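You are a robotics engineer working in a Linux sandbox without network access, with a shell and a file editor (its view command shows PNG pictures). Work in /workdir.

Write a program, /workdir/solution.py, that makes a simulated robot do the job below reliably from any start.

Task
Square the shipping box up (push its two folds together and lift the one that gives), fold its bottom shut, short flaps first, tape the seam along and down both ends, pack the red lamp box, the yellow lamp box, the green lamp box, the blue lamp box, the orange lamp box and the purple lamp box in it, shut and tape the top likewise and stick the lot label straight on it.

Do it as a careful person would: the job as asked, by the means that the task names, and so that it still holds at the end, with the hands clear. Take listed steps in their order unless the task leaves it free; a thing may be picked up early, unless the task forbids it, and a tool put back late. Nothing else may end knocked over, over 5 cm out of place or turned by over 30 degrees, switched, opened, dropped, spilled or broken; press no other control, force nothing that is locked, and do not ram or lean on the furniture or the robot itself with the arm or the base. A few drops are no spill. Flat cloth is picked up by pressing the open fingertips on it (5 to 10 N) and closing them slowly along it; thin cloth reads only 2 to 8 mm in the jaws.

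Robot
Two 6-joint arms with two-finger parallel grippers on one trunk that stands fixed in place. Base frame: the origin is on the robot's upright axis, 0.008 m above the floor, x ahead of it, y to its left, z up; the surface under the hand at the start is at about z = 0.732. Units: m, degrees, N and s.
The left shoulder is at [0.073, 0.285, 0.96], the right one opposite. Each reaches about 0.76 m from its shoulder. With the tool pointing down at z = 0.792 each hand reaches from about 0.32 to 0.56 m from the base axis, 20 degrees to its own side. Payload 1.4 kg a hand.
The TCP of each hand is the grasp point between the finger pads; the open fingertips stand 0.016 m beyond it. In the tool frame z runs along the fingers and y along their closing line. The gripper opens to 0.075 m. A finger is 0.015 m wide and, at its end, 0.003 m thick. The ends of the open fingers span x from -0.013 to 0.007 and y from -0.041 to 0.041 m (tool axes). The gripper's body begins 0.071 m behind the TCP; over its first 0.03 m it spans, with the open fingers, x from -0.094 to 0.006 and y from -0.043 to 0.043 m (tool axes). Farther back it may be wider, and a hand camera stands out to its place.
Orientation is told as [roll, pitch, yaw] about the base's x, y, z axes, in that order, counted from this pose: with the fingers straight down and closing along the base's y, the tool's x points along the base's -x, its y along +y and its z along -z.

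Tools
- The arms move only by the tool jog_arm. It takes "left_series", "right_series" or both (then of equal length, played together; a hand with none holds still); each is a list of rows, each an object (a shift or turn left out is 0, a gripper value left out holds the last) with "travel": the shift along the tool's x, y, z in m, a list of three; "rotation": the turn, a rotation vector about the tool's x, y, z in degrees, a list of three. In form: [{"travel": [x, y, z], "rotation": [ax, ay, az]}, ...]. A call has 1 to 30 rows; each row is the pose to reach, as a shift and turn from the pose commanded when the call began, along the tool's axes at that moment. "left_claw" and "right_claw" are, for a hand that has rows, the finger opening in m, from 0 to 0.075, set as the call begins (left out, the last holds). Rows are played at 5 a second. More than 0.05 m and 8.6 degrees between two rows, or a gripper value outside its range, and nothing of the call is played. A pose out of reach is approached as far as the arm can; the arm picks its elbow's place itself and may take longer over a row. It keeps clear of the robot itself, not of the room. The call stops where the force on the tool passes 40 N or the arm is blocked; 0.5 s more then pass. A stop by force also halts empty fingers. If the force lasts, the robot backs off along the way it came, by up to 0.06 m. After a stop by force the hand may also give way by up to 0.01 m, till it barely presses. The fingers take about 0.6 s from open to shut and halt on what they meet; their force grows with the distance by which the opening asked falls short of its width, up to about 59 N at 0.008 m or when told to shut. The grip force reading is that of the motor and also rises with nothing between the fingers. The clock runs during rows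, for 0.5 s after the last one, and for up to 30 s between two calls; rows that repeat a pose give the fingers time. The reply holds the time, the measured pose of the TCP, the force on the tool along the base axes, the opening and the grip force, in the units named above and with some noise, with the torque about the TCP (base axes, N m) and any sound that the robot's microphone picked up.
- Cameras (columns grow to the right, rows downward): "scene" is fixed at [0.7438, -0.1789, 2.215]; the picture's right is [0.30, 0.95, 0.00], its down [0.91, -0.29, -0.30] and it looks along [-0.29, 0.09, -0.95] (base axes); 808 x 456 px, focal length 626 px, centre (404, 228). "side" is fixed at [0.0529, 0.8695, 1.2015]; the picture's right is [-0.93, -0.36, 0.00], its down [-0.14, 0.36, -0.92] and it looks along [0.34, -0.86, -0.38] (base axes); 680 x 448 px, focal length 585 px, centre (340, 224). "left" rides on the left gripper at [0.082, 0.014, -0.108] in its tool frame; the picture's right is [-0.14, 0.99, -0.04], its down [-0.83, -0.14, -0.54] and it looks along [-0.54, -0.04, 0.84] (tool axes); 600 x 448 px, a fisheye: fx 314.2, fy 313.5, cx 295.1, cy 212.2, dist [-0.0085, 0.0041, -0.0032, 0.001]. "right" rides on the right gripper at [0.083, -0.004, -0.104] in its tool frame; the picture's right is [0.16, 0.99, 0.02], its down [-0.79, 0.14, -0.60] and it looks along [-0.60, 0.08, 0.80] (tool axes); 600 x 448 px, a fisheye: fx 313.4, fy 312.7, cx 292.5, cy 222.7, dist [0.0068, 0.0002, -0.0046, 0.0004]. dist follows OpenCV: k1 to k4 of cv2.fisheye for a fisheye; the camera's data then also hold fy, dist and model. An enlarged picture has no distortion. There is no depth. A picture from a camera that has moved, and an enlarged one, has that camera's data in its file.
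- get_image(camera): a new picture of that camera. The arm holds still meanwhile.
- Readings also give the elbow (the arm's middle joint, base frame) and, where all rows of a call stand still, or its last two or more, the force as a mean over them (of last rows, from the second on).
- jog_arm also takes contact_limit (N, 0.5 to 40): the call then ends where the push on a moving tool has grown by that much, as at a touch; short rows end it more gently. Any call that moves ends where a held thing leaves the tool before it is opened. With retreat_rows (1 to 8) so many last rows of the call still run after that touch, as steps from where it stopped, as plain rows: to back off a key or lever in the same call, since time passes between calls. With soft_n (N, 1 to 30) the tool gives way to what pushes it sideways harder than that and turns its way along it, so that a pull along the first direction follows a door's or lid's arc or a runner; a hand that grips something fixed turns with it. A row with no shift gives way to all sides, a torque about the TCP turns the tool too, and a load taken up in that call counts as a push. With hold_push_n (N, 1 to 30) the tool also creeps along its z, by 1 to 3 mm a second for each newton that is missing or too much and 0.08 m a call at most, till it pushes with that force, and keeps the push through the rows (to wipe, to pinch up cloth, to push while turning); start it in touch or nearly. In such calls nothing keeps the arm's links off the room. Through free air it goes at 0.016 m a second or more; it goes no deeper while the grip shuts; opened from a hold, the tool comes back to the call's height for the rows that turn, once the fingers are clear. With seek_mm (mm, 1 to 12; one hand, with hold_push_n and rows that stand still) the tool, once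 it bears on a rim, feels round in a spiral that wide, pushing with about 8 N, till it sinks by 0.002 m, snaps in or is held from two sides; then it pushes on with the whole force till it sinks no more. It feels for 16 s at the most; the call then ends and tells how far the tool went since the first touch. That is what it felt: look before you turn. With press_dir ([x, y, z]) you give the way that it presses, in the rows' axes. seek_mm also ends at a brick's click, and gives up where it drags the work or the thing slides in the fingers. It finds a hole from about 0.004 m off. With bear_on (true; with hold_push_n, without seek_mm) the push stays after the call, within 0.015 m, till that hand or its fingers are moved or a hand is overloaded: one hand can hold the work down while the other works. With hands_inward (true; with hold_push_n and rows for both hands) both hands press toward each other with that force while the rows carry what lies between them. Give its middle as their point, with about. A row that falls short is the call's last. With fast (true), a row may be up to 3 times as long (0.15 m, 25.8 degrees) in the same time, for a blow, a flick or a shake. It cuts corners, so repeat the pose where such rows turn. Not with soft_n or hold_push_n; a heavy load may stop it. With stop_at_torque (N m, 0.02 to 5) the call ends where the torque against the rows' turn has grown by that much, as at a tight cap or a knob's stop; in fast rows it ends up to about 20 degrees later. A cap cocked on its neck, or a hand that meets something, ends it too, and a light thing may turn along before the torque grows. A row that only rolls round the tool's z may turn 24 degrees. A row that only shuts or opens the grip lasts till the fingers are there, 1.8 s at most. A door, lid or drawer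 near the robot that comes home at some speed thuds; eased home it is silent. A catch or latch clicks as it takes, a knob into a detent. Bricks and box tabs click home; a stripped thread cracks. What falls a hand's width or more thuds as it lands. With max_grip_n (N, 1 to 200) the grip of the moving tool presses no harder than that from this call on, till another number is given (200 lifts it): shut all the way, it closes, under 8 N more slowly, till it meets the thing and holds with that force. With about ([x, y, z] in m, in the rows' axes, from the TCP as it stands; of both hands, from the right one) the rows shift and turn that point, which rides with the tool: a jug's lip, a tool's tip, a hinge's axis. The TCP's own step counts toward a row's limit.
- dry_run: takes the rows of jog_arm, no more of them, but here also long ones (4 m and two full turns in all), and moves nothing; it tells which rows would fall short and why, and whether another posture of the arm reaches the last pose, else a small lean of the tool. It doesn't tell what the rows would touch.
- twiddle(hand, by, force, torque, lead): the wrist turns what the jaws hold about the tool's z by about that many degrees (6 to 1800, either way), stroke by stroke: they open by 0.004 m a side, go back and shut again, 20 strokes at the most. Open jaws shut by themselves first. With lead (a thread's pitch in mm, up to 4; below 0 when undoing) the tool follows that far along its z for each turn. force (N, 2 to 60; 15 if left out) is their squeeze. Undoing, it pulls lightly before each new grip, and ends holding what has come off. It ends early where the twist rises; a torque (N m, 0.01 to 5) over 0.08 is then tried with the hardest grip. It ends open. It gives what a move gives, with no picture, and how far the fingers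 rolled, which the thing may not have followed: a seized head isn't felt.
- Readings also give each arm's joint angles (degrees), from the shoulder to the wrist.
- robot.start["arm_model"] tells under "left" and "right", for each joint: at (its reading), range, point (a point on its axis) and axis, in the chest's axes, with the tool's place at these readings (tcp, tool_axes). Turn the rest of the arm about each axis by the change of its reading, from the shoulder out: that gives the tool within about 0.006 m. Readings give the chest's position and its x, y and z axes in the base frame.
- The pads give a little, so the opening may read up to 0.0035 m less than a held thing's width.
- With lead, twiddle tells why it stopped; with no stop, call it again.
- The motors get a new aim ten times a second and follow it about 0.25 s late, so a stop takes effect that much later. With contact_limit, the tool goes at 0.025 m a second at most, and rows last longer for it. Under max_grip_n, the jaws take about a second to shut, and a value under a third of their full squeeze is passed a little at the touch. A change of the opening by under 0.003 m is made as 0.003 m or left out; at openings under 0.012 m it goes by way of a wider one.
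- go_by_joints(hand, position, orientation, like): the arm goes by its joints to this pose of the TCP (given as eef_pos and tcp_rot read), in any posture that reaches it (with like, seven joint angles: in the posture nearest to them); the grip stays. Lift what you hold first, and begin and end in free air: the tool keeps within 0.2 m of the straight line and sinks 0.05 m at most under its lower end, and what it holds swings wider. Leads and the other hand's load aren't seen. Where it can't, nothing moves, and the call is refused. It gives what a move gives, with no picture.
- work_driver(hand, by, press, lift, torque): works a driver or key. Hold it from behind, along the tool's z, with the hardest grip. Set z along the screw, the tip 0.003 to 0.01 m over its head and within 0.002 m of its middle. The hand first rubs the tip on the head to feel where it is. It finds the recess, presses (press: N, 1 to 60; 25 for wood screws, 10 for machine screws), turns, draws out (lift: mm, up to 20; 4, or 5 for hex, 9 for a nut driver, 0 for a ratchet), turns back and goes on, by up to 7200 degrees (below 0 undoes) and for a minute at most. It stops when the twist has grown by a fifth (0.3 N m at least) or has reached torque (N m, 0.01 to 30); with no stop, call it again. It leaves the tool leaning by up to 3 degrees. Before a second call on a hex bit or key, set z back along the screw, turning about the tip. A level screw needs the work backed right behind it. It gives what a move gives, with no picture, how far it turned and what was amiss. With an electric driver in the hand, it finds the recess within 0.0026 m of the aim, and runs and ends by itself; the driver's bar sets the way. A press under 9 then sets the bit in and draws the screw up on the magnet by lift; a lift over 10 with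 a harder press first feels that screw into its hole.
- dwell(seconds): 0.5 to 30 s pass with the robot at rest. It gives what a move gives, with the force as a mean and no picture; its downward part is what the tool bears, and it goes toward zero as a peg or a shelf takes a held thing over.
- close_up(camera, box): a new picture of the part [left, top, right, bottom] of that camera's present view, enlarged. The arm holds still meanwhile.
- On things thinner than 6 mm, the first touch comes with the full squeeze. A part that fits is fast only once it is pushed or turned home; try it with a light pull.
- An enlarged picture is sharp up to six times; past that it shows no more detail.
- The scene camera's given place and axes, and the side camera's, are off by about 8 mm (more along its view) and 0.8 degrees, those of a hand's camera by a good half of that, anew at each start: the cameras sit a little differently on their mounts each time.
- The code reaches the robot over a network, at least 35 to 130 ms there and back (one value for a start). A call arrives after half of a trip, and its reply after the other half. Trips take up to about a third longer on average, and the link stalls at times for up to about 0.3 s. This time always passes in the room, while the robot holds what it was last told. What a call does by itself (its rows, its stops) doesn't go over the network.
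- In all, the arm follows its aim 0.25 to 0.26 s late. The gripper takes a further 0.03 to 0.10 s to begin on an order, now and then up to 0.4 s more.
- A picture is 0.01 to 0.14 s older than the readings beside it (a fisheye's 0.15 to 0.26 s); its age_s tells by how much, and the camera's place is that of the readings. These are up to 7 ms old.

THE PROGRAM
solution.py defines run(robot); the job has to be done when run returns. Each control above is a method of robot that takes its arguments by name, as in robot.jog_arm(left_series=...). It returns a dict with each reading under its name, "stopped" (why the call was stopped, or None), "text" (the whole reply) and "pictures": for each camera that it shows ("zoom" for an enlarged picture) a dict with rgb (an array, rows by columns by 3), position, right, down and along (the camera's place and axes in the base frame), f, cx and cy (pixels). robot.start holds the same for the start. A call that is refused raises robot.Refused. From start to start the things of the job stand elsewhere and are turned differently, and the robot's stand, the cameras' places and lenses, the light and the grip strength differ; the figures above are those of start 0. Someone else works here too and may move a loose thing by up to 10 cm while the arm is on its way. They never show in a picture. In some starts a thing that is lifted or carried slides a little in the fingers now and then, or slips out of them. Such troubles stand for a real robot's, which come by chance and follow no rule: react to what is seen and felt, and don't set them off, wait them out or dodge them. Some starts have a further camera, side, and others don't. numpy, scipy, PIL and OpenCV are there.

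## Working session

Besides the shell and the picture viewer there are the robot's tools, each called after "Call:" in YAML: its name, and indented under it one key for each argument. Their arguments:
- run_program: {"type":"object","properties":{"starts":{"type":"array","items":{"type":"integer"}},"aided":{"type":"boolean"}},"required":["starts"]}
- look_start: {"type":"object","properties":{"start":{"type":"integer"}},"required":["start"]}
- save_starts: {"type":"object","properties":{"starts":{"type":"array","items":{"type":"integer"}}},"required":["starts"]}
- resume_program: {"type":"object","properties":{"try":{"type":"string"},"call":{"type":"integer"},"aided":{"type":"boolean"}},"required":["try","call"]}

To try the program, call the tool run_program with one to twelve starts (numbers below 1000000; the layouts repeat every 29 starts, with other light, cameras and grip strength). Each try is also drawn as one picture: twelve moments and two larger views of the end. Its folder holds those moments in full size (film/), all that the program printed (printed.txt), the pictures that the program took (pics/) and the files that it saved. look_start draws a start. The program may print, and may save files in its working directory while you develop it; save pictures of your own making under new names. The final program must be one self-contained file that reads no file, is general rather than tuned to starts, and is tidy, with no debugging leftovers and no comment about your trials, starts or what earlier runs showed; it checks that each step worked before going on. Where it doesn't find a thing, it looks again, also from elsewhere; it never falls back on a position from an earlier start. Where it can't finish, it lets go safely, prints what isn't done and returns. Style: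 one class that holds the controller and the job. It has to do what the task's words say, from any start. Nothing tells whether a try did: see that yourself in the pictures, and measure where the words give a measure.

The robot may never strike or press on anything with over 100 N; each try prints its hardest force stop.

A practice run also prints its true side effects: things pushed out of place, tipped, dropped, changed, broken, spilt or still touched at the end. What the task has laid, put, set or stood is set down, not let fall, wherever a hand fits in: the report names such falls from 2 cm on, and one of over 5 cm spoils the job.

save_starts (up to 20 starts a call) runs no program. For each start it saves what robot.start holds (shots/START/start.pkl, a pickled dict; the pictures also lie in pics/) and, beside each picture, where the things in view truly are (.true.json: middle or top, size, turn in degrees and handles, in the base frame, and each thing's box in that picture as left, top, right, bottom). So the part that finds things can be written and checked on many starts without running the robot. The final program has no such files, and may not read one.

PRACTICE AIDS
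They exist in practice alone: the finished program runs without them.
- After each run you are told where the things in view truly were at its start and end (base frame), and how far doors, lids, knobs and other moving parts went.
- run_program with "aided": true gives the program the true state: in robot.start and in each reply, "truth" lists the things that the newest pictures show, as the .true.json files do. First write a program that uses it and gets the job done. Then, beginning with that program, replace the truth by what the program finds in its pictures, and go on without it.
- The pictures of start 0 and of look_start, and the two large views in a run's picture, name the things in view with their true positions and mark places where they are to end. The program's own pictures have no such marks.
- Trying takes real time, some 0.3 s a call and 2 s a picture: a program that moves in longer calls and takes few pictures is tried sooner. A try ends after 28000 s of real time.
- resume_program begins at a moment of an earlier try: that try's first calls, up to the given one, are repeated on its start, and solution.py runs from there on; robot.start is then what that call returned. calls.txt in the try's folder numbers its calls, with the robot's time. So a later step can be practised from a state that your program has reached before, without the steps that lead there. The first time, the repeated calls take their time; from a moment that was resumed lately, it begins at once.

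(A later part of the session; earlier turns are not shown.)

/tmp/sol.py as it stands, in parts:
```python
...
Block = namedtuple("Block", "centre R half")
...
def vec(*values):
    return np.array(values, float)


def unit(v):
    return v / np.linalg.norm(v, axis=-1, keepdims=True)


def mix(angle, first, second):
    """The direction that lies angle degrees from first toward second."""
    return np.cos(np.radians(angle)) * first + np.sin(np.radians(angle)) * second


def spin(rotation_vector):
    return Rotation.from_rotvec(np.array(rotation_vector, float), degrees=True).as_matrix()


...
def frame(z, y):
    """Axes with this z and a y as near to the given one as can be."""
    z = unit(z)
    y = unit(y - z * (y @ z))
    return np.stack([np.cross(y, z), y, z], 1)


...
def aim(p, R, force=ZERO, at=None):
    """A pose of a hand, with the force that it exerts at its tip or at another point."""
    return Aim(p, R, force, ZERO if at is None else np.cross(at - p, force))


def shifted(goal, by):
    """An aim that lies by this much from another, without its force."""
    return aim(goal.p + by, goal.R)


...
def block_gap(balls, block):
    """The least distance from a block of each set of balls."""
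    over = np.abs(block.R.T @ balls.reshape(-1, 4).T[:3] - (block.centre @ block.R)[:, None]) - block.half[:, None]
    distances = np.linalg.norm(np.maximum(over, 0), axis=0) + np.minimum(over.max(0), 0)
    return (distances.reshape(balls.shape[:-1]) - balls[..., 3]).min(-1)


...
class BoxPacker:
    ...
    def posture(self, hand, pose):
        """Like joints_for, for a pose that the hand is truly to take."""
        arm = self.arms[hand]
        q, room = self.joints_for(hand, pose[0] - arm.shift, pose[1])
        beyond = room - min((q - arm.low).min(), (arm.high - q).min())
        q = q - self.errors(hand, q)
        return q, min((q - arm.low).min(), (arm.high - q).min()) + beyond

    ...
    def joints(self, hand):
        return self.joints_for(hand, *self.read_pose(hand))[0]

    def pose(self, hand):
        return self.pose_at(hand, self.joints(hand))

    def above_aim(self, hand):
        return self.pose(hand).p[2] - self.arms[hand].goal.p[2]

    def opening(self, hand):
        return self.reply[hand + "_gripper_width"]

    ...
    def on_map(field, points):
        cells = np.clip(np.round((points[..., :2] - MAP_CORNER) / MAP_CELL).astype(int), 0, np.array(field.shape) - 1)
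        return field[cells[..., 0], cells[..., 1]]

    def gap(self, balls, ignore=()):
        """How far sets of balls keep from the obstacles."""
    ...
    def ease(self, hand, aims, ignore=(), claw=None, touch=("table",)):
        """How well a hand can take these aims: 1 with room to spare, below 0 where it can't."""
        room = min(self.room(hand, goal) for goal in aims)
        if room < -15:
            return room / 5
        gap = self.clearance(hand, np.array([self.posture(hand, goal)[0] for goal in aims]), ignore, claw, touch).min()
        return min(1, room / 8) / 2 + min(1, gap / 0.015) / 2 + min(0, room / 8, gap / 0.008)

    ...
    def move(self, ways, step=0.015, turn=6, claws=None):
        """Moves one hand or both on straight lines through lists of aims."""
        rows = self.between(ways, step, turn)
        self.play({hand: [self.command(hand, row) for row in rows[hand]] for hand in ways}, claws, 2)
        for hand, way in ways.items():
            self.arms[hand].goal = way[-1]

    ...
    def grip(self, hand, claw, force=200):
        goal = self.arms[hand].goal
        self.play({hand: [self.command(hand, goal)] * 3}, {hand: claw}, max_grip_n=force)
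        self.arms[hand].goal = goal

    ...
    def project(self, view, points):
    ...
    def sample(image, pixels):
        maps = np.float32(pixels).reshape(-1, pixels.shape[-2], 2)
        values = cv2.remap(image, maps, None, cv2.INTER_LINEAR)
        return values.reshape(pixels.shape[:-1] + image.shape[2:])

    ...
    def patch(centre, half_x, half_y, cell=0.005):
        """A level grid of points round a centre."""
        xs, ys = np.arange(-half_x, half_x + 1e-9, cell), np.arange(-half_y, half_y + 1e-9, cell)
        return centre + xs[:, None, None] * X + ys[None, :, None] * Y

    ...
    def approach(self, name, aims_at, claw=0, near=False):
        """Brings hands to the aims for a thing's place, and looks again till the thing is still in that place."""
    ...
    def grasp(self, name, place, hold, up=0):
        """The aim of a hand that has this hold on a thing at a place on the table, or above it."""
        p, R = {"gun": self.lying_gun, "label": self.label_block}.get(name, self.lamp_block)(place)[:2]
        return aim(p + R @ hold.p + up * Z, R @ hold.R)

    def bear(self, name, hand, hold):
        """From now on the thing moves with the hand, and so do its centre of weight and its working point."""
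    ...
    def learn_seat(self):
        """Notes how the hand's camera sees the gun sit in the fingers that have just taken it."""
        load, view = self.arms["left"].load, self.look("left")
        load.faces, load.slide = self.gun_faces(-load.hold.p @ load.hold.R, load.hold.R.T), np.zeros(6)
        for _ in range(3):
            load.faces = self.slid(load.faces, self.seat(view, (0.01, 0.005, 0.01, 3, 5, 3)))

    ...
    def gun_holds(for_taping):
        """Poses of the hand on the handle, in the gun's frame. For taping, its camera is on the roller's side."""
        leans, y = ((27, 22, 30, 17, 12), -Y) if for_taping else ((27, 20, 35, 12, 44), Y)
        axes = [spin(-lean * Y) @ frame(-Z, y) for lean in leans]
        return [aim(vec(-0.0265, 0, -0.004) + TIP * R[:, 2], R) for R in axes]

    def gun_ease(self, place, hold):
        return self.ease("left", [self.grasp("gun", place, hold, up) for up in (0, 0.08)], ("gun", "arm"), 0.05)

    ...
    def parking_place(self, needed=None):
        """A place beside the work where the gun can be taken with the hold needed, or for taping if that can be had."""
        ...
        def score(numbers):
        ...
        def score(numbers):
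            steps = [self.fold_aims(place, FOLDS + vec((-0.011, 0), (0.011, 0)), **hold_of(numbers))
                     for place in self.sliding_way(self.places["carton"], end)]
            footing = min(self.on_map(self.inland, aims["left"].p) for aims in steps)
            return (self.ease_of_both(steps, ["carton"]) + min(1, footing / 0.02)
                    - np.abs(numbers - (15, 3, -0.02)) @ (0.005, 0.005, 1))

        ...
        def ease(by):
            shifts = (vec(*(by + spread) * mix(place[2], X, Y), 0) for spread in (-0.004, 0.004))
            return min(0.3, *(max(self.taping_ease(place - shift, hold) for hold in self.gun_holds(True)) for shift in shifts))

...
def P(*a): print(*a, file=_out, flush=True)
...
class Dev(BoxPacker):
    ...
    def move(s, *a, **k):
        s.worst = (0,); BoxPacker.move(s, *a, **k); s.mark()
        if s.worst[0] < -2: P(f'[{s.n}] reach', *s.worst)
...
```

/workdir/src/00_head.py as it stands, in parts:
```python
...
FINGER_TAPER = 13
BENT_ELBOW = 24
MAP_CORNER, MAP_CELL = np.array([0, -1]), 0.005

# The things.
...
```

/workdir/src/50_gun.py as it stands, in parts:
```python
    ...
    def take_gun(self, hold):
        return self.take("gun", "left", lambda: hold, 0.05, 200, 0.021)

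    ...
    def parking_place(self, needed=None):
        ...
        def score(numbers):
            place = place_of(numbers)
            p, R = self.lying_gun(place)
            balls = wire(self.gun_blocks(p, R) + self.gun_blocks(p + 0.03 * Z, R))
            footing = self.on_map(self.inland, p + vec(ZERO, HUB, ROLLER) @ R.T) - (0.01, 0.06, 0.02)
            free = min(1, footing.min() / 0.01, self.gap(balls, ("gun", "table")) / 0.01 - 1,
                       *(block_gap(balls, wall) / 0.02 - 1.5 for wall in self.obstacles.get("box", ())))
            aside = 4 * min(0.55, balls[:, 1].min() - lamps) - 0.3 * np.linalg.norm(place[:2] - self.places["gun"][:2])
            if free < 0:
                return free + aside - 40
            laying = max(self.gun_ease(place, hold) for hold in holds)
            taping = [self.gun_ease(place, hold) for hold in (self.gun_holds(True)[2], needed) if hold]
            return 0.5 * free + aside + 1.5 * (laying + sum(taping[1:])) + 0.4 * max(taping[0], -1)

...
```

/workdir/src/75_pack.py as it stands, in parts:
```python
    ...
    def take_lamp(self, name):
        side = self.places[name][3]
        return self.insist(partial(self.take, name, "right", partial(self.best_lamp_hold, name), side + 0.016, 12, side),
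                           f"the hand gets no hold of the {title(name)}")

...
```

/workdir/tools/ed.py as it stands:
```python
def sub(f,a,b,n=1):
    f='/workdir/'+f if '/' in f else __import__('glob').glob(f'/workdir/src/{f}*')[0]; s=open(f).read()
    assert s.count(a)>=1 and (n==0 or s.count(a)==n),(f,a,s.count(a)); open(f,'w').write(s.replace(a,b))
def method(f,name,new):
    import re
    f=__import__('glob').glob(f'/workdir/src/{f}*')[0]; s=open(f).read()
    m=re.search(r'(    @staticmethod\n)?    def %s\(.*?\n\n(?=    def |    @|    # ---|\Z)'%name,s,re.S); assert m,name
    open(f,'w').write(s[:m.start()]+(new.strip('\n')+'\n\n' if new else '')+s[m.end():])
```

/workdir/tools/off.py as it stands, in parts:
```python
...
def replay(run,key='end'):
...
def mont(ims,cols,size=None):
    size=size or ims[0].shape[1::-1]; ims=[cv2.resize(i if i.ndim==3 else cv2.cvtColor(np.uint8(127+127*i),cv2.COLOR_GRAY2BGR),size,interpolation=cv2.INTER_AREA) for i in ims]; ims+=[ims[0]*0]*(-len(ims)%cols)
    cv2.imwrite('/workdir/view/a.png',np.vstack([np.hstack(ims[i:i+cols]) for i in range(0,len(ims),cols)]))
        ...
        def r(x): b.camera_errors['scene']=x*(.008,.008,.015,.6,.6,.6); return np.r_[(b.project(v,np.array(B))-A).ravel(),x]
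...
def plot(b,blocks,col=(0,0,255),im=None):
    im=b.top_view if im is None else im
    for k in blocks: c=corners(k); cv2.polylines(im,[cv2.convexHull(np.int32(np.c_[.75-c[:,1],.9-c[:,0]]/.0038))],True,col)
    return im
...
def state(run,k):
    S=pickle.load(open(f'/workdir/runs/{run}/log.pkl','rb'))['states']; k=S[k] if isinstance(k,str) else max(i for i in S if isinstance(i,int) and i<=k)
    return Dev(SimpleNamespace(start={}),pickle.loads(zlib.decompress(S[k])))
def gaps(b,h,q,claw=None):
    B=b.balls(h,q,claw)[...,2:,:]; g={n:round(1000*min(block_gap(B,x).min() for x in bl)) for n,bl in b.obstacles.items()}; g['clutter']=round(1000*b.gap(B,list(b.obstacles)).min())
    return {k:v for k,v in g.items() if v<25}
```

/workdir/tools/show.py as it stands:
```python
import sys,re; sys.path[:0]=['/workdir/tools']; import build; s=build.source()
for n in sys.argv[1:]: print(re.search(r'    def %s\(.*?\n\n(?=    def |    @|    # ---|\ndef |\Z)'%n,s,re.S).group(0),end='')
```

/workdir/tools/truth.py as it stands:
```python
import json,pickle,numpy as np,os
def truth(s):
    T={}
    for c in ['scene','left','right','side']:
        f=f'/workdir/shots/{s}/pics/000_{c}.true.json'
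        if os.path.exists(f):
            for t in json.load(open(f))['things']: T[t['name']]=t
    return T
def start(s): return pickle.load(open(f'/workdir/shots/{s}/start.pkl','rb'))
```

View /workdir/view/a.png

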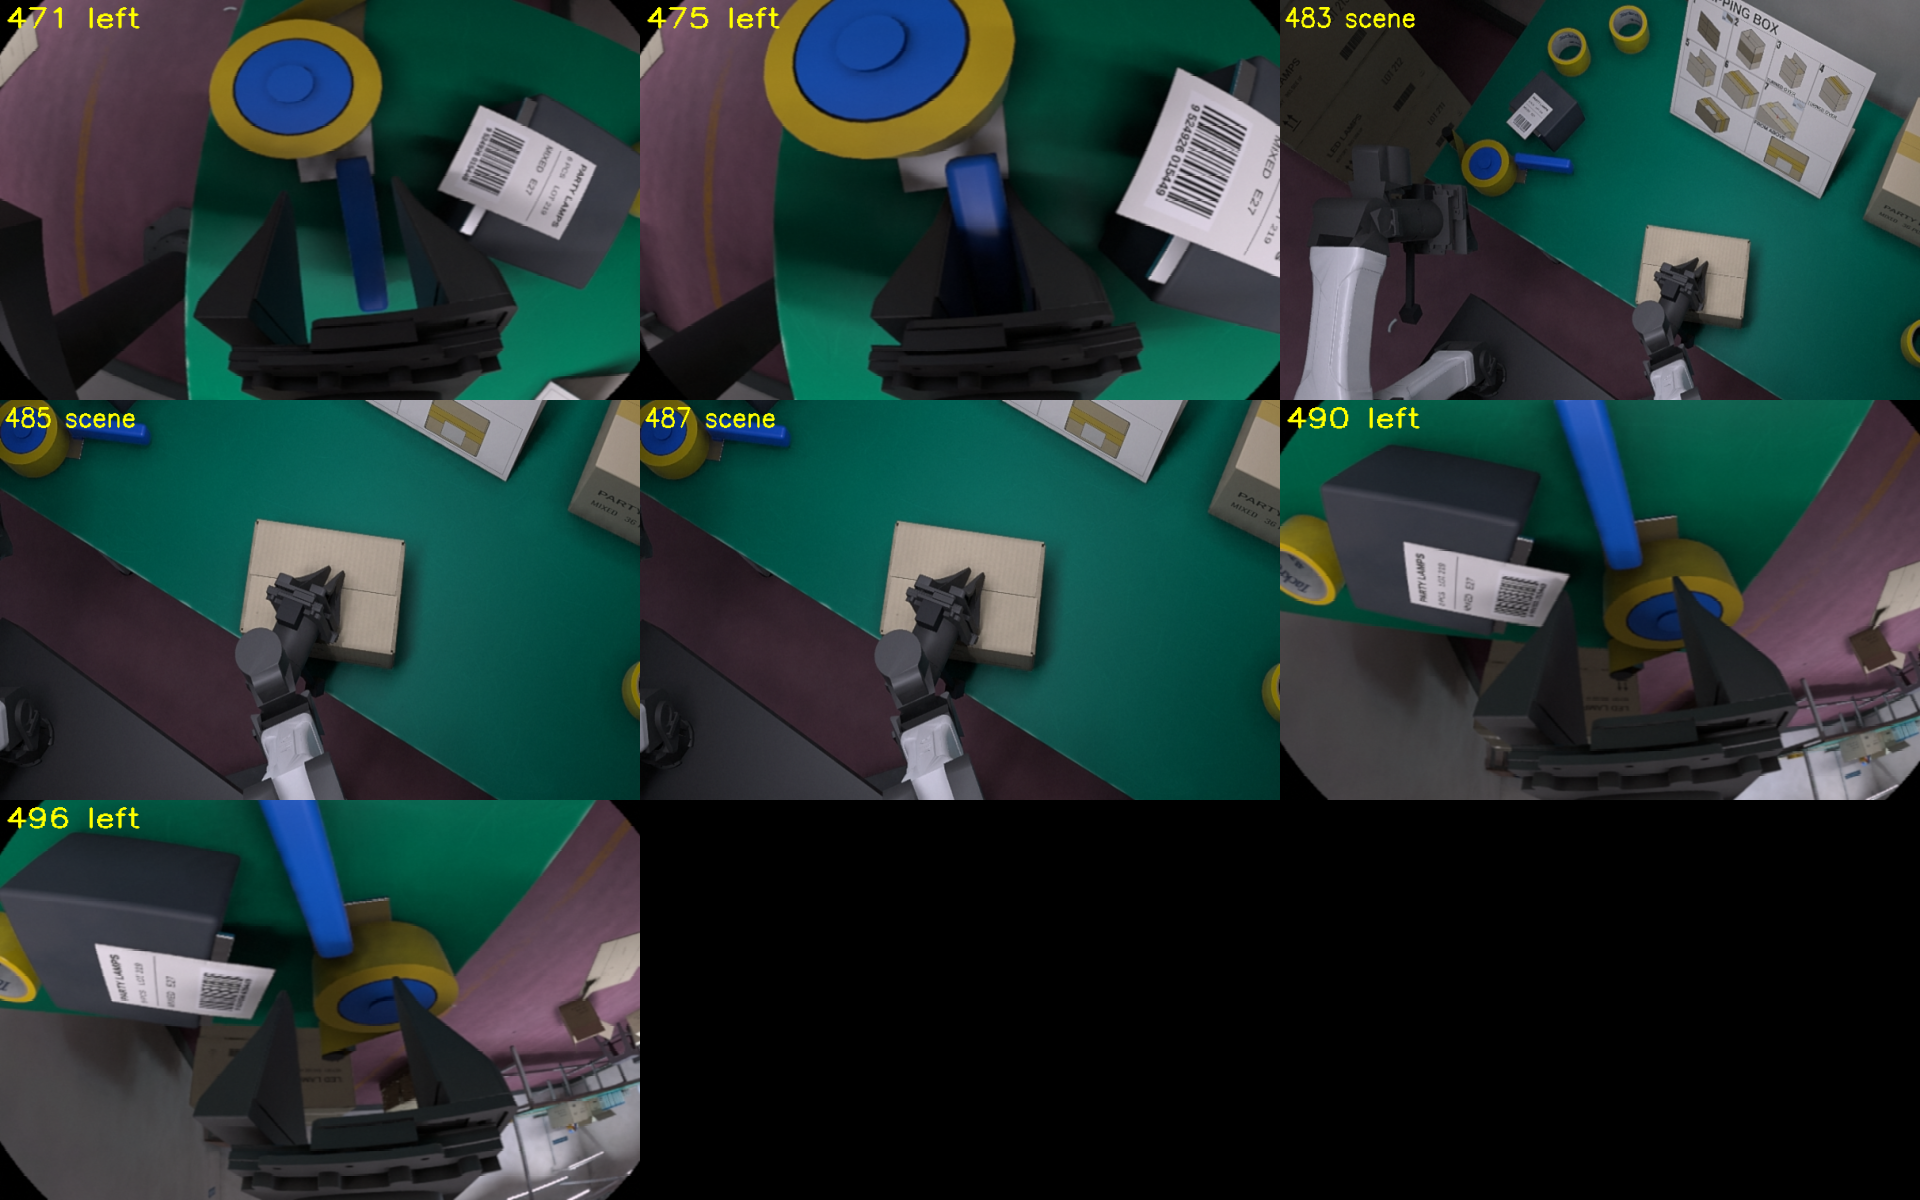

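```bash
cd /workdir; cat > /tmp/c55.py <<'E'
import sys; sys.path.insert(0,'/workdir/tools')
from off import *
for n in (491,497,503):
    b=state('138_start197',n); q=b.joints('left'); ps=b.pose('left'); g=b.arms['left'].goal
    print(n,b.places['gun'].round(3),q.round(),(b.arms['left'].commanded-q).round(1),gaps(b,'left',q,.05),'z',ps.R[:,2].round(2),'goal z',g.R[:,2].round(2),'x',g.R[:,0].round(2))
    F,T=np.array(b.reply['left_ft_force']),np.array(b.reply['left_ft_torque']); r=np.cross(F,T)/(F@F); print('   contact line via',(b.reply['left_eef_pos']+r).round(3),'tool',(r@ps.R).round(3),'dir',unit(F).round(2),'bump',b.obstacles.get('bump',[[0]])[0][0])
    print('   goal gaps',gaps(b,'left',b.posture('left',g)[0],.05), b.obstacles['feeder'][0][0])
    print([round(b.gun_ease(b.places['gun'],h),2) for h in b.gun_holds(False)+b.gun_holds(True)])
E
./py /tmp/c55.py; ls runs/138_start197/film; ./py tools/show.py approach locate feeder_block
```

```text
491 [  0.439   0.577 115.347] [-33.  49.  68.  61. 102.  80.] [-0.2  5.7  3.5 -7.6  0.5  0.7] {'label': 1} z [-0.06  0.2  -0.98] goal z [-0.09  0.19 -0.98] x [ 0.42 -0.88 -0.21]
   contact line via [0.474 0.555 0.84 ] tool [-0.003 -0.019 -0.005] dir [-0.25 -0.15  0.96] bump 0
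   goal gaps {'label': 2, 'feeder': 11, 'table': 11, 'gun': -1} [0.5699 0.5774 0.7858]
[np.float64(0.57), np.float64(0.6), np.float64(0.27), np.float64(0.58), np.float64(-0.28), np.float64(0.33), np.float64(0.38), np.float64(-0.08), np.float64(0.51), np.float64(0.51)]
497 [  0.44    0.576 115.08 ] [-30.  50.  72.  57. 112.  83.] [ 0.7  3.3  0.6 -4.4 -1.6  0.3] {'label': 3, 'gun': 4, 'bump': -5} z [-0.17  0.33 -0.93] goal z [-0.14  0.31 -0.94] x [ 0.4  -0.85 -0.34]
   contact line via [0.472 0.549 0.82 ] tool [ 0.008 -0.024 -0.021] dir [-0.5  -0.04  0.87] bump [0.4808 0.5628 0.82  ]
   goal gaps {'label': 4, 'feeder': 5, 'table': 11, 'gun': 3, 'bump': 7} [0.5699 0.5774 0.7858]
[np.float64(0.54), np.float64(0.63), np.float64(0.11), np.float64(0.58), np.float64(-0.44), np.float64(0.33), np.float64(0.52), np.float64(0.0), np.float64(0.52), np.float64(0.5)]
503 [  0.44    0.575 115.048] [-30.  50.  72.  57. 113.  83.] [ 0.9  3.1  1.  -4.5 -1.9  0.3] {'label': 3, 'gun': 2, 'bump': -4} z [-0.17  0.33 -0.93] goal z [-0.14  0.31 -0.94] x [ 0.4  -0.85 -0.34]
   contact line via [0.479 0.555 0.828] tool [ 0.004 -0.031 -0.028] dir [-0.57 -0.11  0.81] bump [0.4764 0.5655 0.8169]
   goal gaps {'label': 5, 'feeder': 5, 'table': 11, 'gun': 3, 'bump': 10} [0.5699 0.5774 0.7858]
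[np.float64(0.52), np.float64(0.66), np.float64(0.01), np.float64(0.58), np.float64(-0.53), np.float64(0.33), np.float64(0.57), np.float64(0.23), np.float64(0.56), np.float64(0.53)]
00_0s.png
01_29s.png
02_74s.png
03_95s.png
04_151s.png
05_253s.png
06_367s.png
07_514s.png
08_711s.png
09_834s.png
10_977s.png
11_1117s.png
    def approach(self, name, aims_at, claw=0, near=False):
        """Brings hands to the aims for a thing's place, and looks again till the thing is still in that place."""
        for attempt in range(5):
            before = self.places[name]
            goals = aims_at(before)
            for hand, goal in goals.items():
                self.travel(hand, goal, claw)
            place = self.locate(name, hand, near=near)
            new = aims_at(place)
            if all(alike(goals[hand], new[hand]) for hand in goals) or attempt and np.linalg.norm((place - before)[:2]) < 0.015:
                for hand in goals:
                    if not alike(self.pose(hand), new[hand]):
                        self.travel(hand, new[hand], claw)
                return place
        raise RuntimeError(f"the {title(name)} doesn't stay in its place")

    def locate(self, name, hand, guess=None, reach=0.13, near=False):
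        """Finds a thing that lies within reach of where it was last seen, or of a guess."""
        spot, size = {"carton": (self.spot_carton, 0.2), "box": (self.spot_box, 0.12), "gun": (self.spot_gun, 0.08),
                      "label": (self.spot_label, 0.04)}.get(name, (partial(self.spot_lamp, name), 0.02))
        guess = self.places[name] if guess is None else guess
        area = self.patch(vec(*guess[:2], self.table + 0.05), reach + size, reach + size, (reach + size) / 2)
        for view in self.looks(hand, area.reshape(-1, 3), near):
            place = spot(view, guess, reach)
            if place is not None:
                return self.note(name, place)
        raise RuntimeError(f"the {title(name)} isn't to be seen")

    def feeder_block(self, place):
        R = spin(place[2] * Z)
        return Block(vec(*place[:2], self.table) + R @ (0, 0.039, FEEDER[2] / 2), R, FEEDER / 2)
```

```bash
cd /workdir; cat src/55_square.py; awk '/s2$/{f=1} f' runs/138_start203/out.txt | head -50 | cut -c1-170
```

```text
    # ------------------------------------------------------------------ squaring the carton up

    def fold_aims(self, place, points, tilts=(28, 15), squeeze=0, down=0, across=0):
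        """Aims with the shut fingertips on the two folds, which lie at these points (along u, up)."""
        u, a = mix(place[2], X, Y), mix(place[2], Y, -X)
        tips = [vec(*place[:2], self.table) + along * u + across * a + up * Z for along, up in points]
        push = squeeze * unit(tips[1] - tips[0])
        return {hand: self.leaned(hand, aim(tip, spin(-SIDE[hand] * tilt * a) @ frame(-Z, -u), force), u, range(8, 45, 7))
                for hand, tip, tilt, force in zip(HANDS, tips, tilts, (push - down * Z, -push))}

    def opening_aims(self, place, rise, tip):
        """The right wall has risen off the table by rise degrees, and the front wall by tip.

        While the folds are sharp, the tips aim under them, so that any slipping takes them deeper.
        """
        hinge = vec(LENGTH / 2 + 0.002, np.interp(rise, (42, 75), (-0.012, 0.002)))
        points = [hinge + 0.222 * mix(tip, -X, Y)[:2], hinge + 0.15 * mix(rise, X, Y)[:2]]
        tilts = np.interp(tip, (0, 15, 55), (28, 34, 45)), np.interp(rise, (28, 56, 90), (15, 30, 46))
        return self.fold_aims(place, points, tilts, np.interp(rise, (32, 56, 75), (8, 4.5, 3)))

    def lift_aim(self, crease, yaw, pitch, skew, depth=0.047):
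        """A pinch on a long flap that points down toward its crease by pitch degrees."""
        u, inward = mix(yaw, X, Y), mix(pitch, mix(yaw, Y, -X), -Z)
        return aim(crease - (FLAP - depth) * inward, frame(mix(skew, inward, u), np.cross(u, inward)))

    def upper_crease(self, place):
        corner = place[3] if len(place) > 3 else 90
        return (vec(*place[:2], self.table + 1.5 * BOARD) + WIDTH * mix(corner, mix(place[2], X, Y), Z)
                - HEIGHT / 2 * mix(place[2], Y, -X))

    def lift_ease(self, place, pitch, skew):
        aims = [self.lift_aim(self.upper_crease(place), place[2], pitch, skew, depth) for depth in (0.047, -0.02)]
        return self.ease("left", aims, ("carton", "arm"), 0.05) - (pitch + abs(skew)) / 200

    @staticmethod
    def sliding_way(start, end):
        """Places on the flat carton's way, which first leads off from the things at its right."""
        return [start[:3], *np.linspace(start[:3] - 0.015 * mix(start[2], X, Y), end, 4)]

    def squaring_ease(self, place):
        """How well the carton can be brought to a place and opened there."""
        gaps = [self.gap(wire(self.lying_carton(*step)[6:]), ("carton", "table"))
                for step in self.sliding_way(self.places["carton"], place)]
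        free = min(1, gaps[-1] / 0.025, self.on_map(self.inland, place) / 0.02 - 3) + 100 * min(0, min(gaps) - min(gaps[0], 0.015))
        if free < 0:
            return free - 9
        steps = [self.fold_aims(place, FOLDS + vec((-0.011, 0), (0.011, 0)), down=5)]
        steps += [self.opening_aims(place, *angles) for angles in ((30, 0), (56, 34), (90, 53), (90, 0))]
        lift = max(self.lift_ease(place, pitch, skew) for pitch, skew in ((8, 14), (20, 20)))
        return free + self.ease_of_both(steps, ["carton"]) + lift - 2 * np.linalg.norm((place - SQUARING) * (1, 1, 0.003))

    def reach_folds(self, plan):
        """Sets the fingertips down beside the flat carton, after a last look.

        plan gives their hold: their tilts and their place across. This returns that hold, or None where they can't get down.
        """
        outside = FOLDS + vec((-0.011, 0.003), (0.011, 0.003))
        for _ in range(4):
            before, hold = self.places["carton"], plan()
            for hand, goal in self.fold_aims(before, outside + (0, 0.1), **hold).items():
                self.travel(hand, goal, 0)
            place = self.locate("carton", "left")
            above, beside = (self.fold_aims(place, outside + (0, up), **hold) for up in (0.1, 0))
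            if (all(np.linalg.norm(self.pose(hand).p - above[hand].p) < 0.015 for hand in HANDS) and not self.things_moved()
                    and self.ease_of_both([beside], ["carton"]) > 0):
                self.move_both([above, beside], 0.012)
                return hold
        return None

    def slide_carton(self, end):
        """Takes the flat carton between the fingertips and slides it to a place."""
        def hold_of(numbers):
            return {"tilts": numbers[:2], "across": numbers[2]}

        def score(numbers):
            steps = [self.fold_aims(place, FOLDS + vec((-0.011, 0), (0.011, 0)), **hold_of(numbers))
                     for place in self.sliding_way(self.places["carton"], end)]
            footing = min(self.on_map(self.inland, aims["left"].p) for aims in steps)
            return (self.ease_of_both(steps, ["carton"]) + min(1, footing / 0.02)
                    - np.abs(numbers - (15, 3, -0.02)) @ (0.005, 0.005, 1))

        hold = self.reach_folds(lambda: hold_of(self.choose(score, [(-10, 22), (-25, 10), (-0.115, 0.04)], 8, 6)))
        if hold is None:
            return
        way = self.sliding_way(self.places["carton"], end)
        beside = [self.fold_aims(way[0], FOLDS + vec((-out, 0), (out, 0.003)), down=2, **hold) for out in (0.011, -0.001)]
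        self.move_both(beside, 0.005)
        self.move_both([self.fold_aims(place, FOLDS + vec((0, 0), (0, 0.003)), squeeze=4, down=1.5, **hold) for place in way])
        self.move_both([self.fold_aims(end, FOLDS + vec((-0.011, up), (0.011, up)), **hold) for up in (0.004, 0.1)])
        self.note("carton", vec(*end, *self.places["carton"][3:]))

    def folds_held(self, place):
        """Whether the carton is still between the fingertips: if one slips off, the left one runs on."""
        return (self.pose("left").p[:2] - place[:2]) @ mix(place[2], X, Y)[:2] < FOLDS[0, 0] + 0.008

    def touch_right_fold(self, place, height):
        """Sets the right fingertips against the fold's edge at a height that is measured up from the table."""
        def aims(out, up, squeeze=0):
            return self.fold_aims(place, FOLDS + vec((0, 0), (out, up)), squeeze=squeeze, down=3)

        self.move_both([aims(0.01, 0.003), aims(0.01, -0.009)], 0.005)
        tip = self.pose("right")
        wanted = min(tip.p[2] - self.table, 0.003) + height - np.abs(tip.R[2]) @ (0.0065, 0.006, 0)
        up = wanted + 0.001
        for _ in range(4):
            self.move_both([aims(0.008, up), aims(-0.001, up), aims(0, up, 5)], 0.004)
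            miss = self.table + wanted - self.pose("right").p[2]
            P("fold", round(miss, 4))
            if abs(miss) < 0.0013 or not self.folds_held(place):
                break
            up += 0.8 * miss
        return self.folds_held(place)

    def crack_open(self, place, gape):
        """Lifts the right fold a little and pushes the folds together. It tells whether the carton gave."""
        def apart():
            return np.linalg.norm(self.pose("left").p - self.pose("right").p)

        self.move_both([self.fold_aims(place, FOLDS + vec((-0.011, 0), (0.011, 0.003)), down=3)], 0.005)
        for _ in range(3):
            if gape > 15:
                self.move_both([self.opening_aims(place, gape, 0)], 0.005)
            elif not self.touch_right_fold(place, next(self.fold_heights)):
                break
            if gape > 24:
                return True
            lying, flat = {hand: arm.goal for hand, arm in self.arms.items()}, apart()
            raised = [FOLDS[0], FOLDS[0] + flat * mix(12, X, Y)[:2]]
            self.move_both([{hand: goal._replace(force=1.6 * goal.force) for hand, goal in lying.items()}])
            for squeeze in range(8, 27, 3):
                self.move_both([self.fold_aims(place, raised, squeeze=squeeze, down=3 + squeeze / 8)] * 2, 0.008, 3)
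                if apart() < flat - 0.002 - 0.0007 * squeeze:
                    P(squeeze, round(flat - apart(), 4))
                    return apart() > flat - 0.003 * squeeze
            self.move_both([self.fold_aims(place, raised, squeeze=5, down=3), lying], 0.008, 3)
        return False

    def squaring_place(self):
        """Where the carton can best be opened. Lamp boxes that leave no good place are first set aside."""
        for spare in (3, 2, 1, 0):
            best = self.choose(self.squaring_ease, [(0.39, 0.53), (-0.08, 0.28), (-115, -60)], 12, 14)
            P("   squaring place", best, self.squaring_ease(best))
            if self.squaring_ease(best) > 2.62 or not spare:
                return best
            self.set_aside(min(HUES, key=lambda name: np.linalg.norm(self.places[name][:2] - SQUARING[:2])))

    def square_up(self):
        """Opens the carton so far past square that it springs back to square. It tells whether it did."""
        best, gape = self.squaring_place(), self.places["carton"][3:].sum()
        if gape < 30 and self.squaring_ease(best) > self.squaring_ease(self.places["carton"][:3]) + 0.06:
            self.slide_carton(best)
        if self.reach_folds(dict) is None or self.squaring_ease(self.places["carton"][:3]) < 1:
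            return False
        place, gape = self.places["carton"][:3], self.places["carton"][3:].sum()
        gave = self.crack_open(place, gape)
        if gave:
            self.move_both([self.opening_aims(place, max(rise, gape), tip)
                            for rise, tip in ((30, 0), (32, 15), (42, 27), (56, 34), (75, 40), (90, 45), (90, 53))])
            self.call("dwell", seconds=8)
            self.move_both([self.opening_aims(place, 90, tip) for tip in (45, 30, 20, 10, 0)])
            self.note("carton", vec(*place, 90))
        u = mix(place[2], X, Y)
        self.move_both([{hand: shifted(self.arms[hand].goal, by)
                         for hand, by in zip(HANDS, (0.03 * Z - 0.025 * u, 0.02 * Z + 0.04 * gave * u))}])
        for hand in HANDS:
            self.stand_back(hand)
        opened = self.locate("carton", "left", vec(*place, 90), 0.16)
        P(place, opened)
        self.short("squared")
        self.note("carton", opened[:3] if opened[3] < 9 else opened)
        return opened[3] > 82

    def stand_up(self):
        """Takes the lying carton by a bottom flap and stands it on its top flaps."""
        place, target = self.places["carton"], self.work_place()
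        pitch, skew = self.choose(lambda angles: self.lift_ease(place, *angles), [(5, 25), (12, 22)])
        crease, yaw = self.upper_crease(place), place[2]
        pinch = self.lift_aim(crease, yaw, pitch, skew)
        self.travel("left", shifted(pinch, -0.075 * mix(yaw, Y, -X)), 0.05)
        self.move({"left": [pinch]})
        self.grip("left", 0)
        a = mix(target[2], Y, -X)
        edge = vec(*target[:2], self.table + 0.011) - 0.06 * a
        arc = [self.lift_aim(edge + 0.241 * mix(angle + 39.5, -a, Z), target[2], 66, skew) for angle in (63, 72, 82, 92)]
        self.move({"left": [self.lift_aim(crease + 0.11 * Z, yaw, 50, skew), shifted(arc[0], 0.02 * Z)]}, 0.012)
        self.peek("carried")
        self.move({"left": arc[:1]}, 0.004)
        self.peek("set")
        self.grip("left", 0.035)
        self.move({"left": arc[1:]}, 0.008)
        self.move({"left": [shifted(arc[-1], 0.07 * Z - 0.01 * a)]})
        del self.obstacles["carton"]
        self.note("box", target)
        self.stand_back("left")
        P(target)
        self.locate("box", "left")

== [90] t=145.9 s2
   done: lay the tape gun ready cpu 9
   squaring place [   0.3994    0.0279 -102.4829] -0.1935816752410356
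   miss 0.002602311477569841
   squaring place [   0.3907    0.0239 -100.5103] 1.846069001191957
   AGAIN: the hand gets no hold of the orange lamp box
   miss 0.0034020565961968563
   squaring place [   0.3911    0.0003 -102.3309] 1.8675257720609788
   miss 0.0032723558648968254
   squaring place [  0.4329  -0.0036 -84.6534] 1.762195918698692
   AGAIN: the carton doesn't open
   squaring place [  0.4331  -0.0011 -83.7855] 1.6687546949250056
   miss 0.004290215295236877
   squaring place [  0.3951   0.0199 -96.5207] 1.7437340619514303
[186] reach (travel) -17.3 right [-23.  63.  14. 102.  90. 107.]
   miss 0.004697535020699695
   squaring place [  0.394    0.0149 -93.2237] 1.7409883632789156
   miss 0.0019242019204589456
   squaring place [  0.4042   0.0102 -91.3734] 1.7413859705051358
   AGAIN: the carton doesn't open
   squaring place [  0.3992   0.0174 -95.2549] 1.7053086417895893
   miss 0.0014859772258287718
   squaring place [  0.3946   0.0165 -93.9184] 1.7028757991900423
   miss 0.0026999521065724785
   squaring place [  0.3993   0.017  -93.9287] 1.7073008949706159
   miss 0.0038097026066031825
   squaring place [  0.396    0.0185 -95.4824] 1.7042637717189781
   AGAIN: the carton doesn't open
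   squaring place [  0.3921   0.0211 -96.0249] 1.715327588230175
   miss 0.0032428182412628237
   squaring place [  0.3969   0.0163 -95.1693] 1.7131916668365608
   miss 0.0030205435921315527
   squaring place [  0.393    0.0215 -96.4278] 1.715890897408818
   miss 0.0027785377821861745
   squaring place [  0.3994   0.0178 -94.4093] 1.7181615934019339
   AGAIN: the carton doesn't open
ABORT Traceback (most recent call last):
  File "solution.py", line 2272, in run
    try: main(s)
         ~~~~^^^
  File "solution.py", line 2289, in main
    t=time.process_time(); s.see_through(step); s.done=i+1; s.mark(f's{i+1}'); P('   done:',what,'cpu',round(time.process_time()-t))
                           ~~~~~~~~~~~~~^^^^^^
  File "solution.py", line 2165, in see_through
    return step()
  File "solution.py", line 405, in insist
    raise RuntimeError(trouble)
RuntimeError: the carton doesn't open
```

```bash
cd /workdir; cat > /tmp/c56.py <<'E'
import sys; sys.path.insert(0,'/workdir/tools')
from off import *
b=state('138_start203','s1'); c=state('138_start203','s2'); print(b.places['gun'],c.places['gun'],c.places['carton'],c.places['label'])
e,V=replay('138_start203'); v=[v for v in V if v.camera=='scene' and v.n<10][0]
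b.top_view=b.sample(v.rgb,b.project(v,b.patch(vec(.5,0,b.table),.4,.75,.0038)))[::-1,::-1,::-1].copy()
plot(b,c.obstacles['gun']); plot(b,c.obstacles['carton'],(0,255,0)); plot(b,c.obstacles['feeder'],(0,255,0))
P_=b.patch(vec(.5,0,b.table),.4,.75,.0038)[::-1,::-1]; im2=b.top_view.copy()
for f,h in b.clutter: im2[b.on_map(f,P_)<=0.001]=(0,0,255)
im2[b.on_map(b.inland,P_)<=0.001]//=3
mont([b.top_view,im2],2,(790,422))
E
./py /tmp/c56.py
```

```text
[ 0.5172  0.2364 50.1572] [ 0.5186  0.2707 86.1005] [  0.3731   0.0246 -94.4255] [  0.3842   0.4707 -90.7609   0.0751]
```

View /workdir/view/a.png

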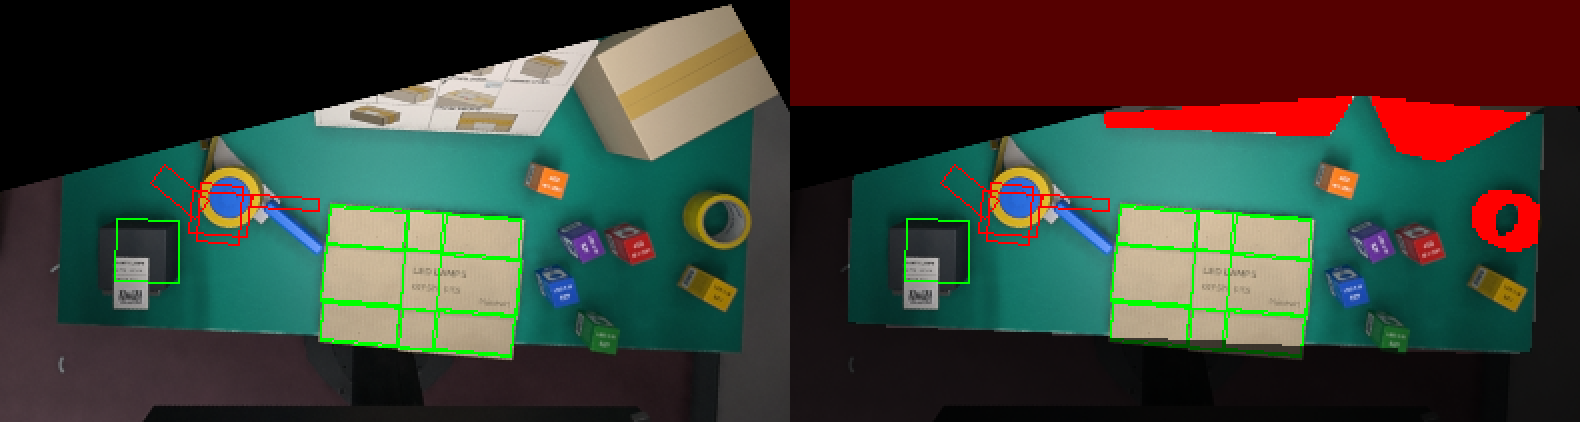

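```bash
cd /workdir; cat /tmp/c47.py; cat > /tmp/c57.py <<'E'
import sys; sys.path.insert(0,'/workdir/tools')
from off import *
b=state('138_start203','s1')
holds=b.gun_holds(False)+b.gun_holds(True)
print('home',[round(b.gun_ease(b.places['gun'],h),2) for h in holds])
ch=b.choose
def choose(score,bounds,*a):
    x=ch(score,bounds,*a); r,az,t=x; pl=vec(*(b.arms["left"].base + r * mix(az, X, Y))[:2], az+t); print(bounds[1:],x.round(2),pl.round(3),round(score(x),2),np.round([b.gun_ease(pl,h) for h in holds],1)); return x
b.choose=choose
for k in range(2): print(b.parking_place())
print([[round(float(b.on_map(b.inland,vec(x,y))),2) for y in (.7,.6,.5,.4,.3)] for x in (.5,.55,.6,.65)])
E
./py /tmp/c57.py | sed 's/np.float64//g'
```

```text
import sys,glob; sys.path.insert(0,'/workdir/tools')
from off import *
for run in sys.argv[1:]:
  for tag in ('s1','s5','s16'):
    try: b=state(run,tag)
    except KeyError: continue
    hold=None
    if tag!='s1':
        hold=max(b.gun_holds(True),key=lambda h:3*b.taping_ease(b.places['box'],h)+max(0,b.gun_ease(b.places['gun'],h)))
        if b.gun_ease(b.places['gun'],hold)>.6: continue
    t=time.process_time(); p=b.parking_place(hold); t=time.process_time()-t
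    balls=wire(b.gun_blocks(*b.lying_gun(p)))
    print(run,tag,b.places['gun'].round(2),p.round(3),'shift %.2f'%b.shifting(p)[1],'tap',np.round([b.gun_ease(p,h) for h in b.gun_holds(True)],1),'gap %.0f'%(1000*b.gap(balls,('gun','table'))),'ymin %.3f'%balls[:,1].min(),'cpu %.0f'%t)
home [1.0, 1.0, 1.0, 1.0, 1.0, 1.0, 1.0, 1.0, 1.0, 1.0]
[(-15, 20), (-107, -62)] [  0.48  -5.46 -63.48] [  0.542   0.254 -68.94 ] 3.74 [-0.2  0.9 -2.3  1.  -2.7  1.   1.   1.   1.   1. ]
[(-15, 20), (62, 107)] [ 0.46 -3.65 89.75] [ 0.519  0.271 86.101] 3.99 [1.  1.  1.  1.  0.7 1.  1.  1.  1.  1. ]
[(-15, 20), (-40, 40)] [ 0.37 -0.69  9.09] [0.433 0.295 8.406] 3.72 [ 1.   1.   1.   1.   1.  -9.7 -9.7 -9.7 -9.7 -9.8]
[(20, 55), (-107, -62)] [  0.5   36.57 -85.81] [  0.464   0.6   -49.237] -38.24 [ 0.8  0.9  0.6  0.9 -0.2  0.6  0.7  0.3  0.8  0.9]
[(20, 55), (62, 107)] [ 0.54 20.01 75.53] [ 0.565  0.484 95.54 ] -39.88 [-3.3 -3.7 -2.2 -4.2 -2.  -2.  -2.  -2.  -2.2 -2.3]
[(20, 55), (-40, 40)] [ 0.34 41.67 -3.  ] [ 0.31   0.523 38.67 ] -38.31 [  0.8   0.5   0.7   0.6   0.6 -12.7 -12.7 -12.7 -12.7 -12.7]
[ 0.5186  0.2707 86.1005]
[(-15, 20), (-107, -62)] [  0.49   3.44 -83.61] [  0.549   0.329 -80.168] 3.81 [1.  1.  1.  1.  0.9 0.5 0.6 0.5 0.6 0.7]
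[(-15, 20), (62, 107)] [ 0.46 -3.59 90.14] [ 0.519  0.271 86.544] 3.97 [1.  1.  1.  1.  0.6 1.  1.  1.  1.  1. ]
[(-15, 20), (-40, 40)] [ 0.39 -0.15  7.98] [0.446 0.299 7.839] 3.73 [  1.    1.    1.    1.    1.  -10.  -10.  -10.  -10.1 -10.1]
[(20, 55), (-107, -62)] [  0.5   36.48 -83.12] [  0.465   0.6   -46.644] -38.12 [1.  1.  0.9 1.  0.7 0.9 1.  0.9 1.  1. ]
[(20, 55), (62, 107)] [ 0.54 20.22 70.06] [ 0.565  0.486 90.29 ] -39.88 [-1.8 -3.2  0.9 -4.1  1.   1.   1.   1.   1.   0.6]
[(20, 55), (-40, 40)] [ 0.33 42.51 -6.25] [ 0.306  0.526 36.263] -38.41 [  0.7   0.7   0.4   0.7  -0.3 -11.7 -11.7 -11.7 -11.8 -11.8]
[ 0.5189  0.2711 86.5436]
[[0.0, 0.04, 0.1, 0.12, 0.15], [0.0, 0.03, 0.05, 0.08, 0.1], [0.0, 0.0, 0.0, 0.03, 0.05], [0.0, 0.0, 0.0, 0.0, 0.0]]
```

```bash
cd /workdir; cat > /tmp/e3.py <<'E'
import sys; sys.path.insert(0,'/workdir/tools')
from ed import *
method('50','take','''    def lower_hand(self, name, hand, goal, claw, tilts):
        """Lowers the open fingers round a thing, tilted away from what stands close. It tells how far they stay above the aim."""
        def tilted(tilt, up=0):
            R = goal.R @ spin(tilt * X)
            return aim(goal.p + 0.025 * (R - goal.R)[:, 2] + up * Z, R)

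        tilt = max(tilts, key=lambda tilt: self.ease(hand, [tilted(tilt, up) for up in (0, 0.025, 0.05)], [name], claw) - abs(tilt) / 100)
        self.move({hand: [tilted(tilt, up) for up in (0.07, 0)]})
        deeper = np.clip(self.above_aim(hand) - 0.003, 0, 0.012)
        if deeper > 0.004:
            self.move({hand: [tilted(tilt, -deeper)]})
        short = self.pose(hand).p[2] - goal.p[2]
        P("   tilt", tilt, round(short, 4)) if tilt else 0
        if tilt and short < BLOCKED:
            self.grip(hand, claw - 0.016)
            self.move({hand: [shifted(goal, self.arms[hand].goal.p - tilted(tilt).p)]})
        return short

    def take(self, name, hand, best_hold, width, play, force, tilts=(0,)):
        """Tries to take a thing up, after a last look from close by. It tells the hold: the hand's pose in the thing's frame."""
        claw = width + play
        place = self.approach(name, lambda place: {hand: self.grasp(name, place, best_hold(), 0.08)}, claw, True)
        hold = best_hold()
        short = self.lower_hand(name, hand, self.grasp(name, place, hold), claw, tilts)
        if short < BLOCKED:
            self.obstacles.pop("bump", None)
            self.grip(hand, 0, force)
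            if abs(self.opening(hand) - width) < 0.007:
                hold = shifted(hold, max(0, short - 0.004) * hold.R @ self.pose(hand).R[2])
                self.bear(name, hand, hold)
                if name == "gun":
                    self.learn_seat()
                self.move({hand: [self.grasp(name, place, hold, 0.04)]})
                return hold
            self.grip(hand, claw)
        else:
            balls = self.balls(hand, self.joints(hand))[2:]
            *centre, radius = balls[np.argmin(self.gap(balls[:, None], (name, "table", "bump")))]
            self.obstacles["bump"] = [Block(centre - radius * Z, np.eye(3), np.full(3, 0.006))]
        self.move({hand: [self.grasp(name, place, hold, 0.08)]})
        return None
''')
sub('00','BENT_ELBOW = 24\n','BENT_ELBOW = 24\nBLOCKED = 0.011  # a hand that stays this far above its aim stands on something\n')
sub('50','self.take("gun", "left", lambda: hold, 0.05, 200, 0.021)','self.take("gun", "left", lambda: hold, 0.021, 0.029, 200, (0, 8, -8, 15, -15))')
sub('75','side + 0.016, 12, side),','side, 0.016, 12),')
sub('50','''            free = min(1, footing.min() / 0.01, self.gap(balls, ("gun", "table")) / 0.01 - 1,
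                       *(block_gap(balls, wall) / 0.02 - 1.5 for wall in self.obstacles.get("box", ())))
            aside = 4 * min(0.55, balls[:, 1].min() - lamps) - 0.3 * np.linalg.norm(place[:2] - self.places["gun"][:2])
''','''            free = min(1, footing.min() / 0.01, self.gap(balls, ("gun", "table")) / 0.01 - 1,
                       block_gap(balls, *self.obstacles["label"]) / 0.035 - 0.4,
                       *(block_gap(balls, wall) / 0.02 - 1.5 for wall in self.obstacles.get("box", ())))
            edge = balls[:, 1].min()
            aside = 4 * min(0.55, edge - lamps) + 15 * min(0, edge - 0.23) * (not needed)
            aside -= 0.3 * np.linalg.norm(place[:2] - self.places["gun"][:2])
''')
E
./py /tmp/e3.py; sed -i "s/for tag in ('s1','s5','s16')/for tag in ('s1',)/; s/'ymin %.3f'/'lab %.0f'%(1000*block_gap(balls,*b.obstacles['label'])),'ymin %.3f'/" /tmp/c47.py; (./py /tmp/c47.py 138_start{197,199,203,204,205,206} 133_start{192,193,194,195} > /tmp/o1 & ./py /tmp/c47.py 138_start{207,208,209,210,211,212} 133_start{196,198,200,201} > /tmp/o2; wait); cat /tmp/o1 /tmp/o2
```

```text
138_start197 s1 [ 0.52  0.37 23.12] [  0.413   0.559 102.72 ] shift 1.00 tap [1. 1. 1. 1. 1.] gap 52 lab 52 ymin 0.432 cpu 13
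138_start199 s1 [ 0.45  0.31 31.15] [  0.451   0.655 -33.121] shift 1.00 tap [1. 1. 1. 1. 1.] gap 12 lab 75 ymin 0.513 cpu 6
138_start203 s1 [ 0.52  0.24 50.16] [0.43  0.295 8.572] shift 1.00 tap [-9.6 -9.6 -9.6 -9.6 -9.7] gap 21 lab 60 ymin 0.263 cpu 10
138_start204 s1 [ 0.57  0.26 31.83] [  0.526   0.579 -40.191] shift 1.00 tap [1. 1. 1. 1. 1.] gap 21 lab 82 ymin 0.425 cpu 9
138_start205 s1 [  0.51   0.36 -11.27] [  0.385   0.446 -42.656] shift 1.00 tap [1. 1. 1. 1. 1.] gap 20 lab 40 ymin 0.288 cpu 8
138_start206 s1 [0.42 0.32 4.52] [ 0.372  0.452 98.668] shift 1.00 tap [1. 1. 1. 1. 1.] gap 56 lab 56 ymin 0.324 cpu 16
133_start192 s1 [ 0.57  0.33 -2.58] [  0.376   0.427 -76.737] shift 1.00 tap [1. 1. 1. 1. 1.] gap 38 lab 52 ymin 0.232 cpu 9
133_start193 s1 [ 0.49  0.22 -8.74] [ 0.601  0.376 74.133] shift 1.00 tap [1.  1.  1.  1.  0.7] gap 36 lab 91 ymin 0.249 cpu 10
133_start194 s1 [ 0.47  0.37 43.88] [0.456 0.397 5.643] shift 1.00 tap [-10.9 -10.9 -10.9 -11.  -11. ] gap 31 lab 92 ymin 0.357 cpu 6
133_start195 s1 [ 0.51  0.36 48.12] [  0.283   0.521 -61.962] shift 1.00 tap [1. 1. 1. 1. 1.] gap 50 lab 50 ymin 0.338 cpu 9
138_start207 s1 [  0.53   0.3  -27.83] [  0.349   0.479 -67.271] shift 1.00 tap [1. 1. 1. 1. 1.] gap 19 lab 19 ymin 0.290 cpu 6
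138_start208 s1 [ 0.57  0.14 53.9 ] [  0.586   0.501 -42.842] shift 0.72 tap [1. 1. 1. 1. 1.] gap 28 lab 69 ymin 0.343 cpu 7
138_start209 s1 [ 0.58  0.24 25.57] [  0.582   0.543 -37.447] shift 1.00 tap [ 1.   1.   1.   0.7 -2. ] gap 27 lab 83 ymin 0.393 cpu 7
138_start210 s1 [ 0.46  0.29 23.35] [  0.494   0.593 -30.912] shift 1.00 tap [1. 1. 1. 1. 1.] gap 21 lab 78 ymin 0.456 cpu 9
138_start211 s1 [ 0.43  0.31 -5.62] [ 0.323  0.446 94.578] shift 1.00 tap [1. 1. 1. 1. 1.] gap 46 lab 46 ymin 0.317 cpu 11
138_start212 s1 [0.5  0.32 3.68] [  0.379   0.443 -42.38 ] shift 1.00 tap [1. 1. 1. 1. 1.] gap 22 lab 49 ymin 0.285 cpu 9
133_start196 s1 [ 0.49  0.36 44.53] [  0.477   0.689 -20.781] shift 1.00 tap [ 1.   1.   1.   1.  -0.2] gap 19 lab 77 ymin 0.574 cpu 8
133_start198 s1 [0.41 0.36 0.51] [  0.335   0.489 100.353] shift 1.00 tap [1. 1. 1. 1. 1.] gap 43 lab 43 ymin 0.361 cpu 9
133_start200 s1 [0.38 0.37 7.73] [  0.353   0.42  120.963] shift 1.00 tap [1. 1. 1. 1. 1.] gap 49 lab 51 ymin 0.304 cpu 8
133_start201 s1 [0.41 0.32 7.58] [  0.474   0.612 -40.118] shift 1.00 tap [1. 1. 1. 1. 1.] gap 20 lab 73 ymin 0.458 cpu 8
```

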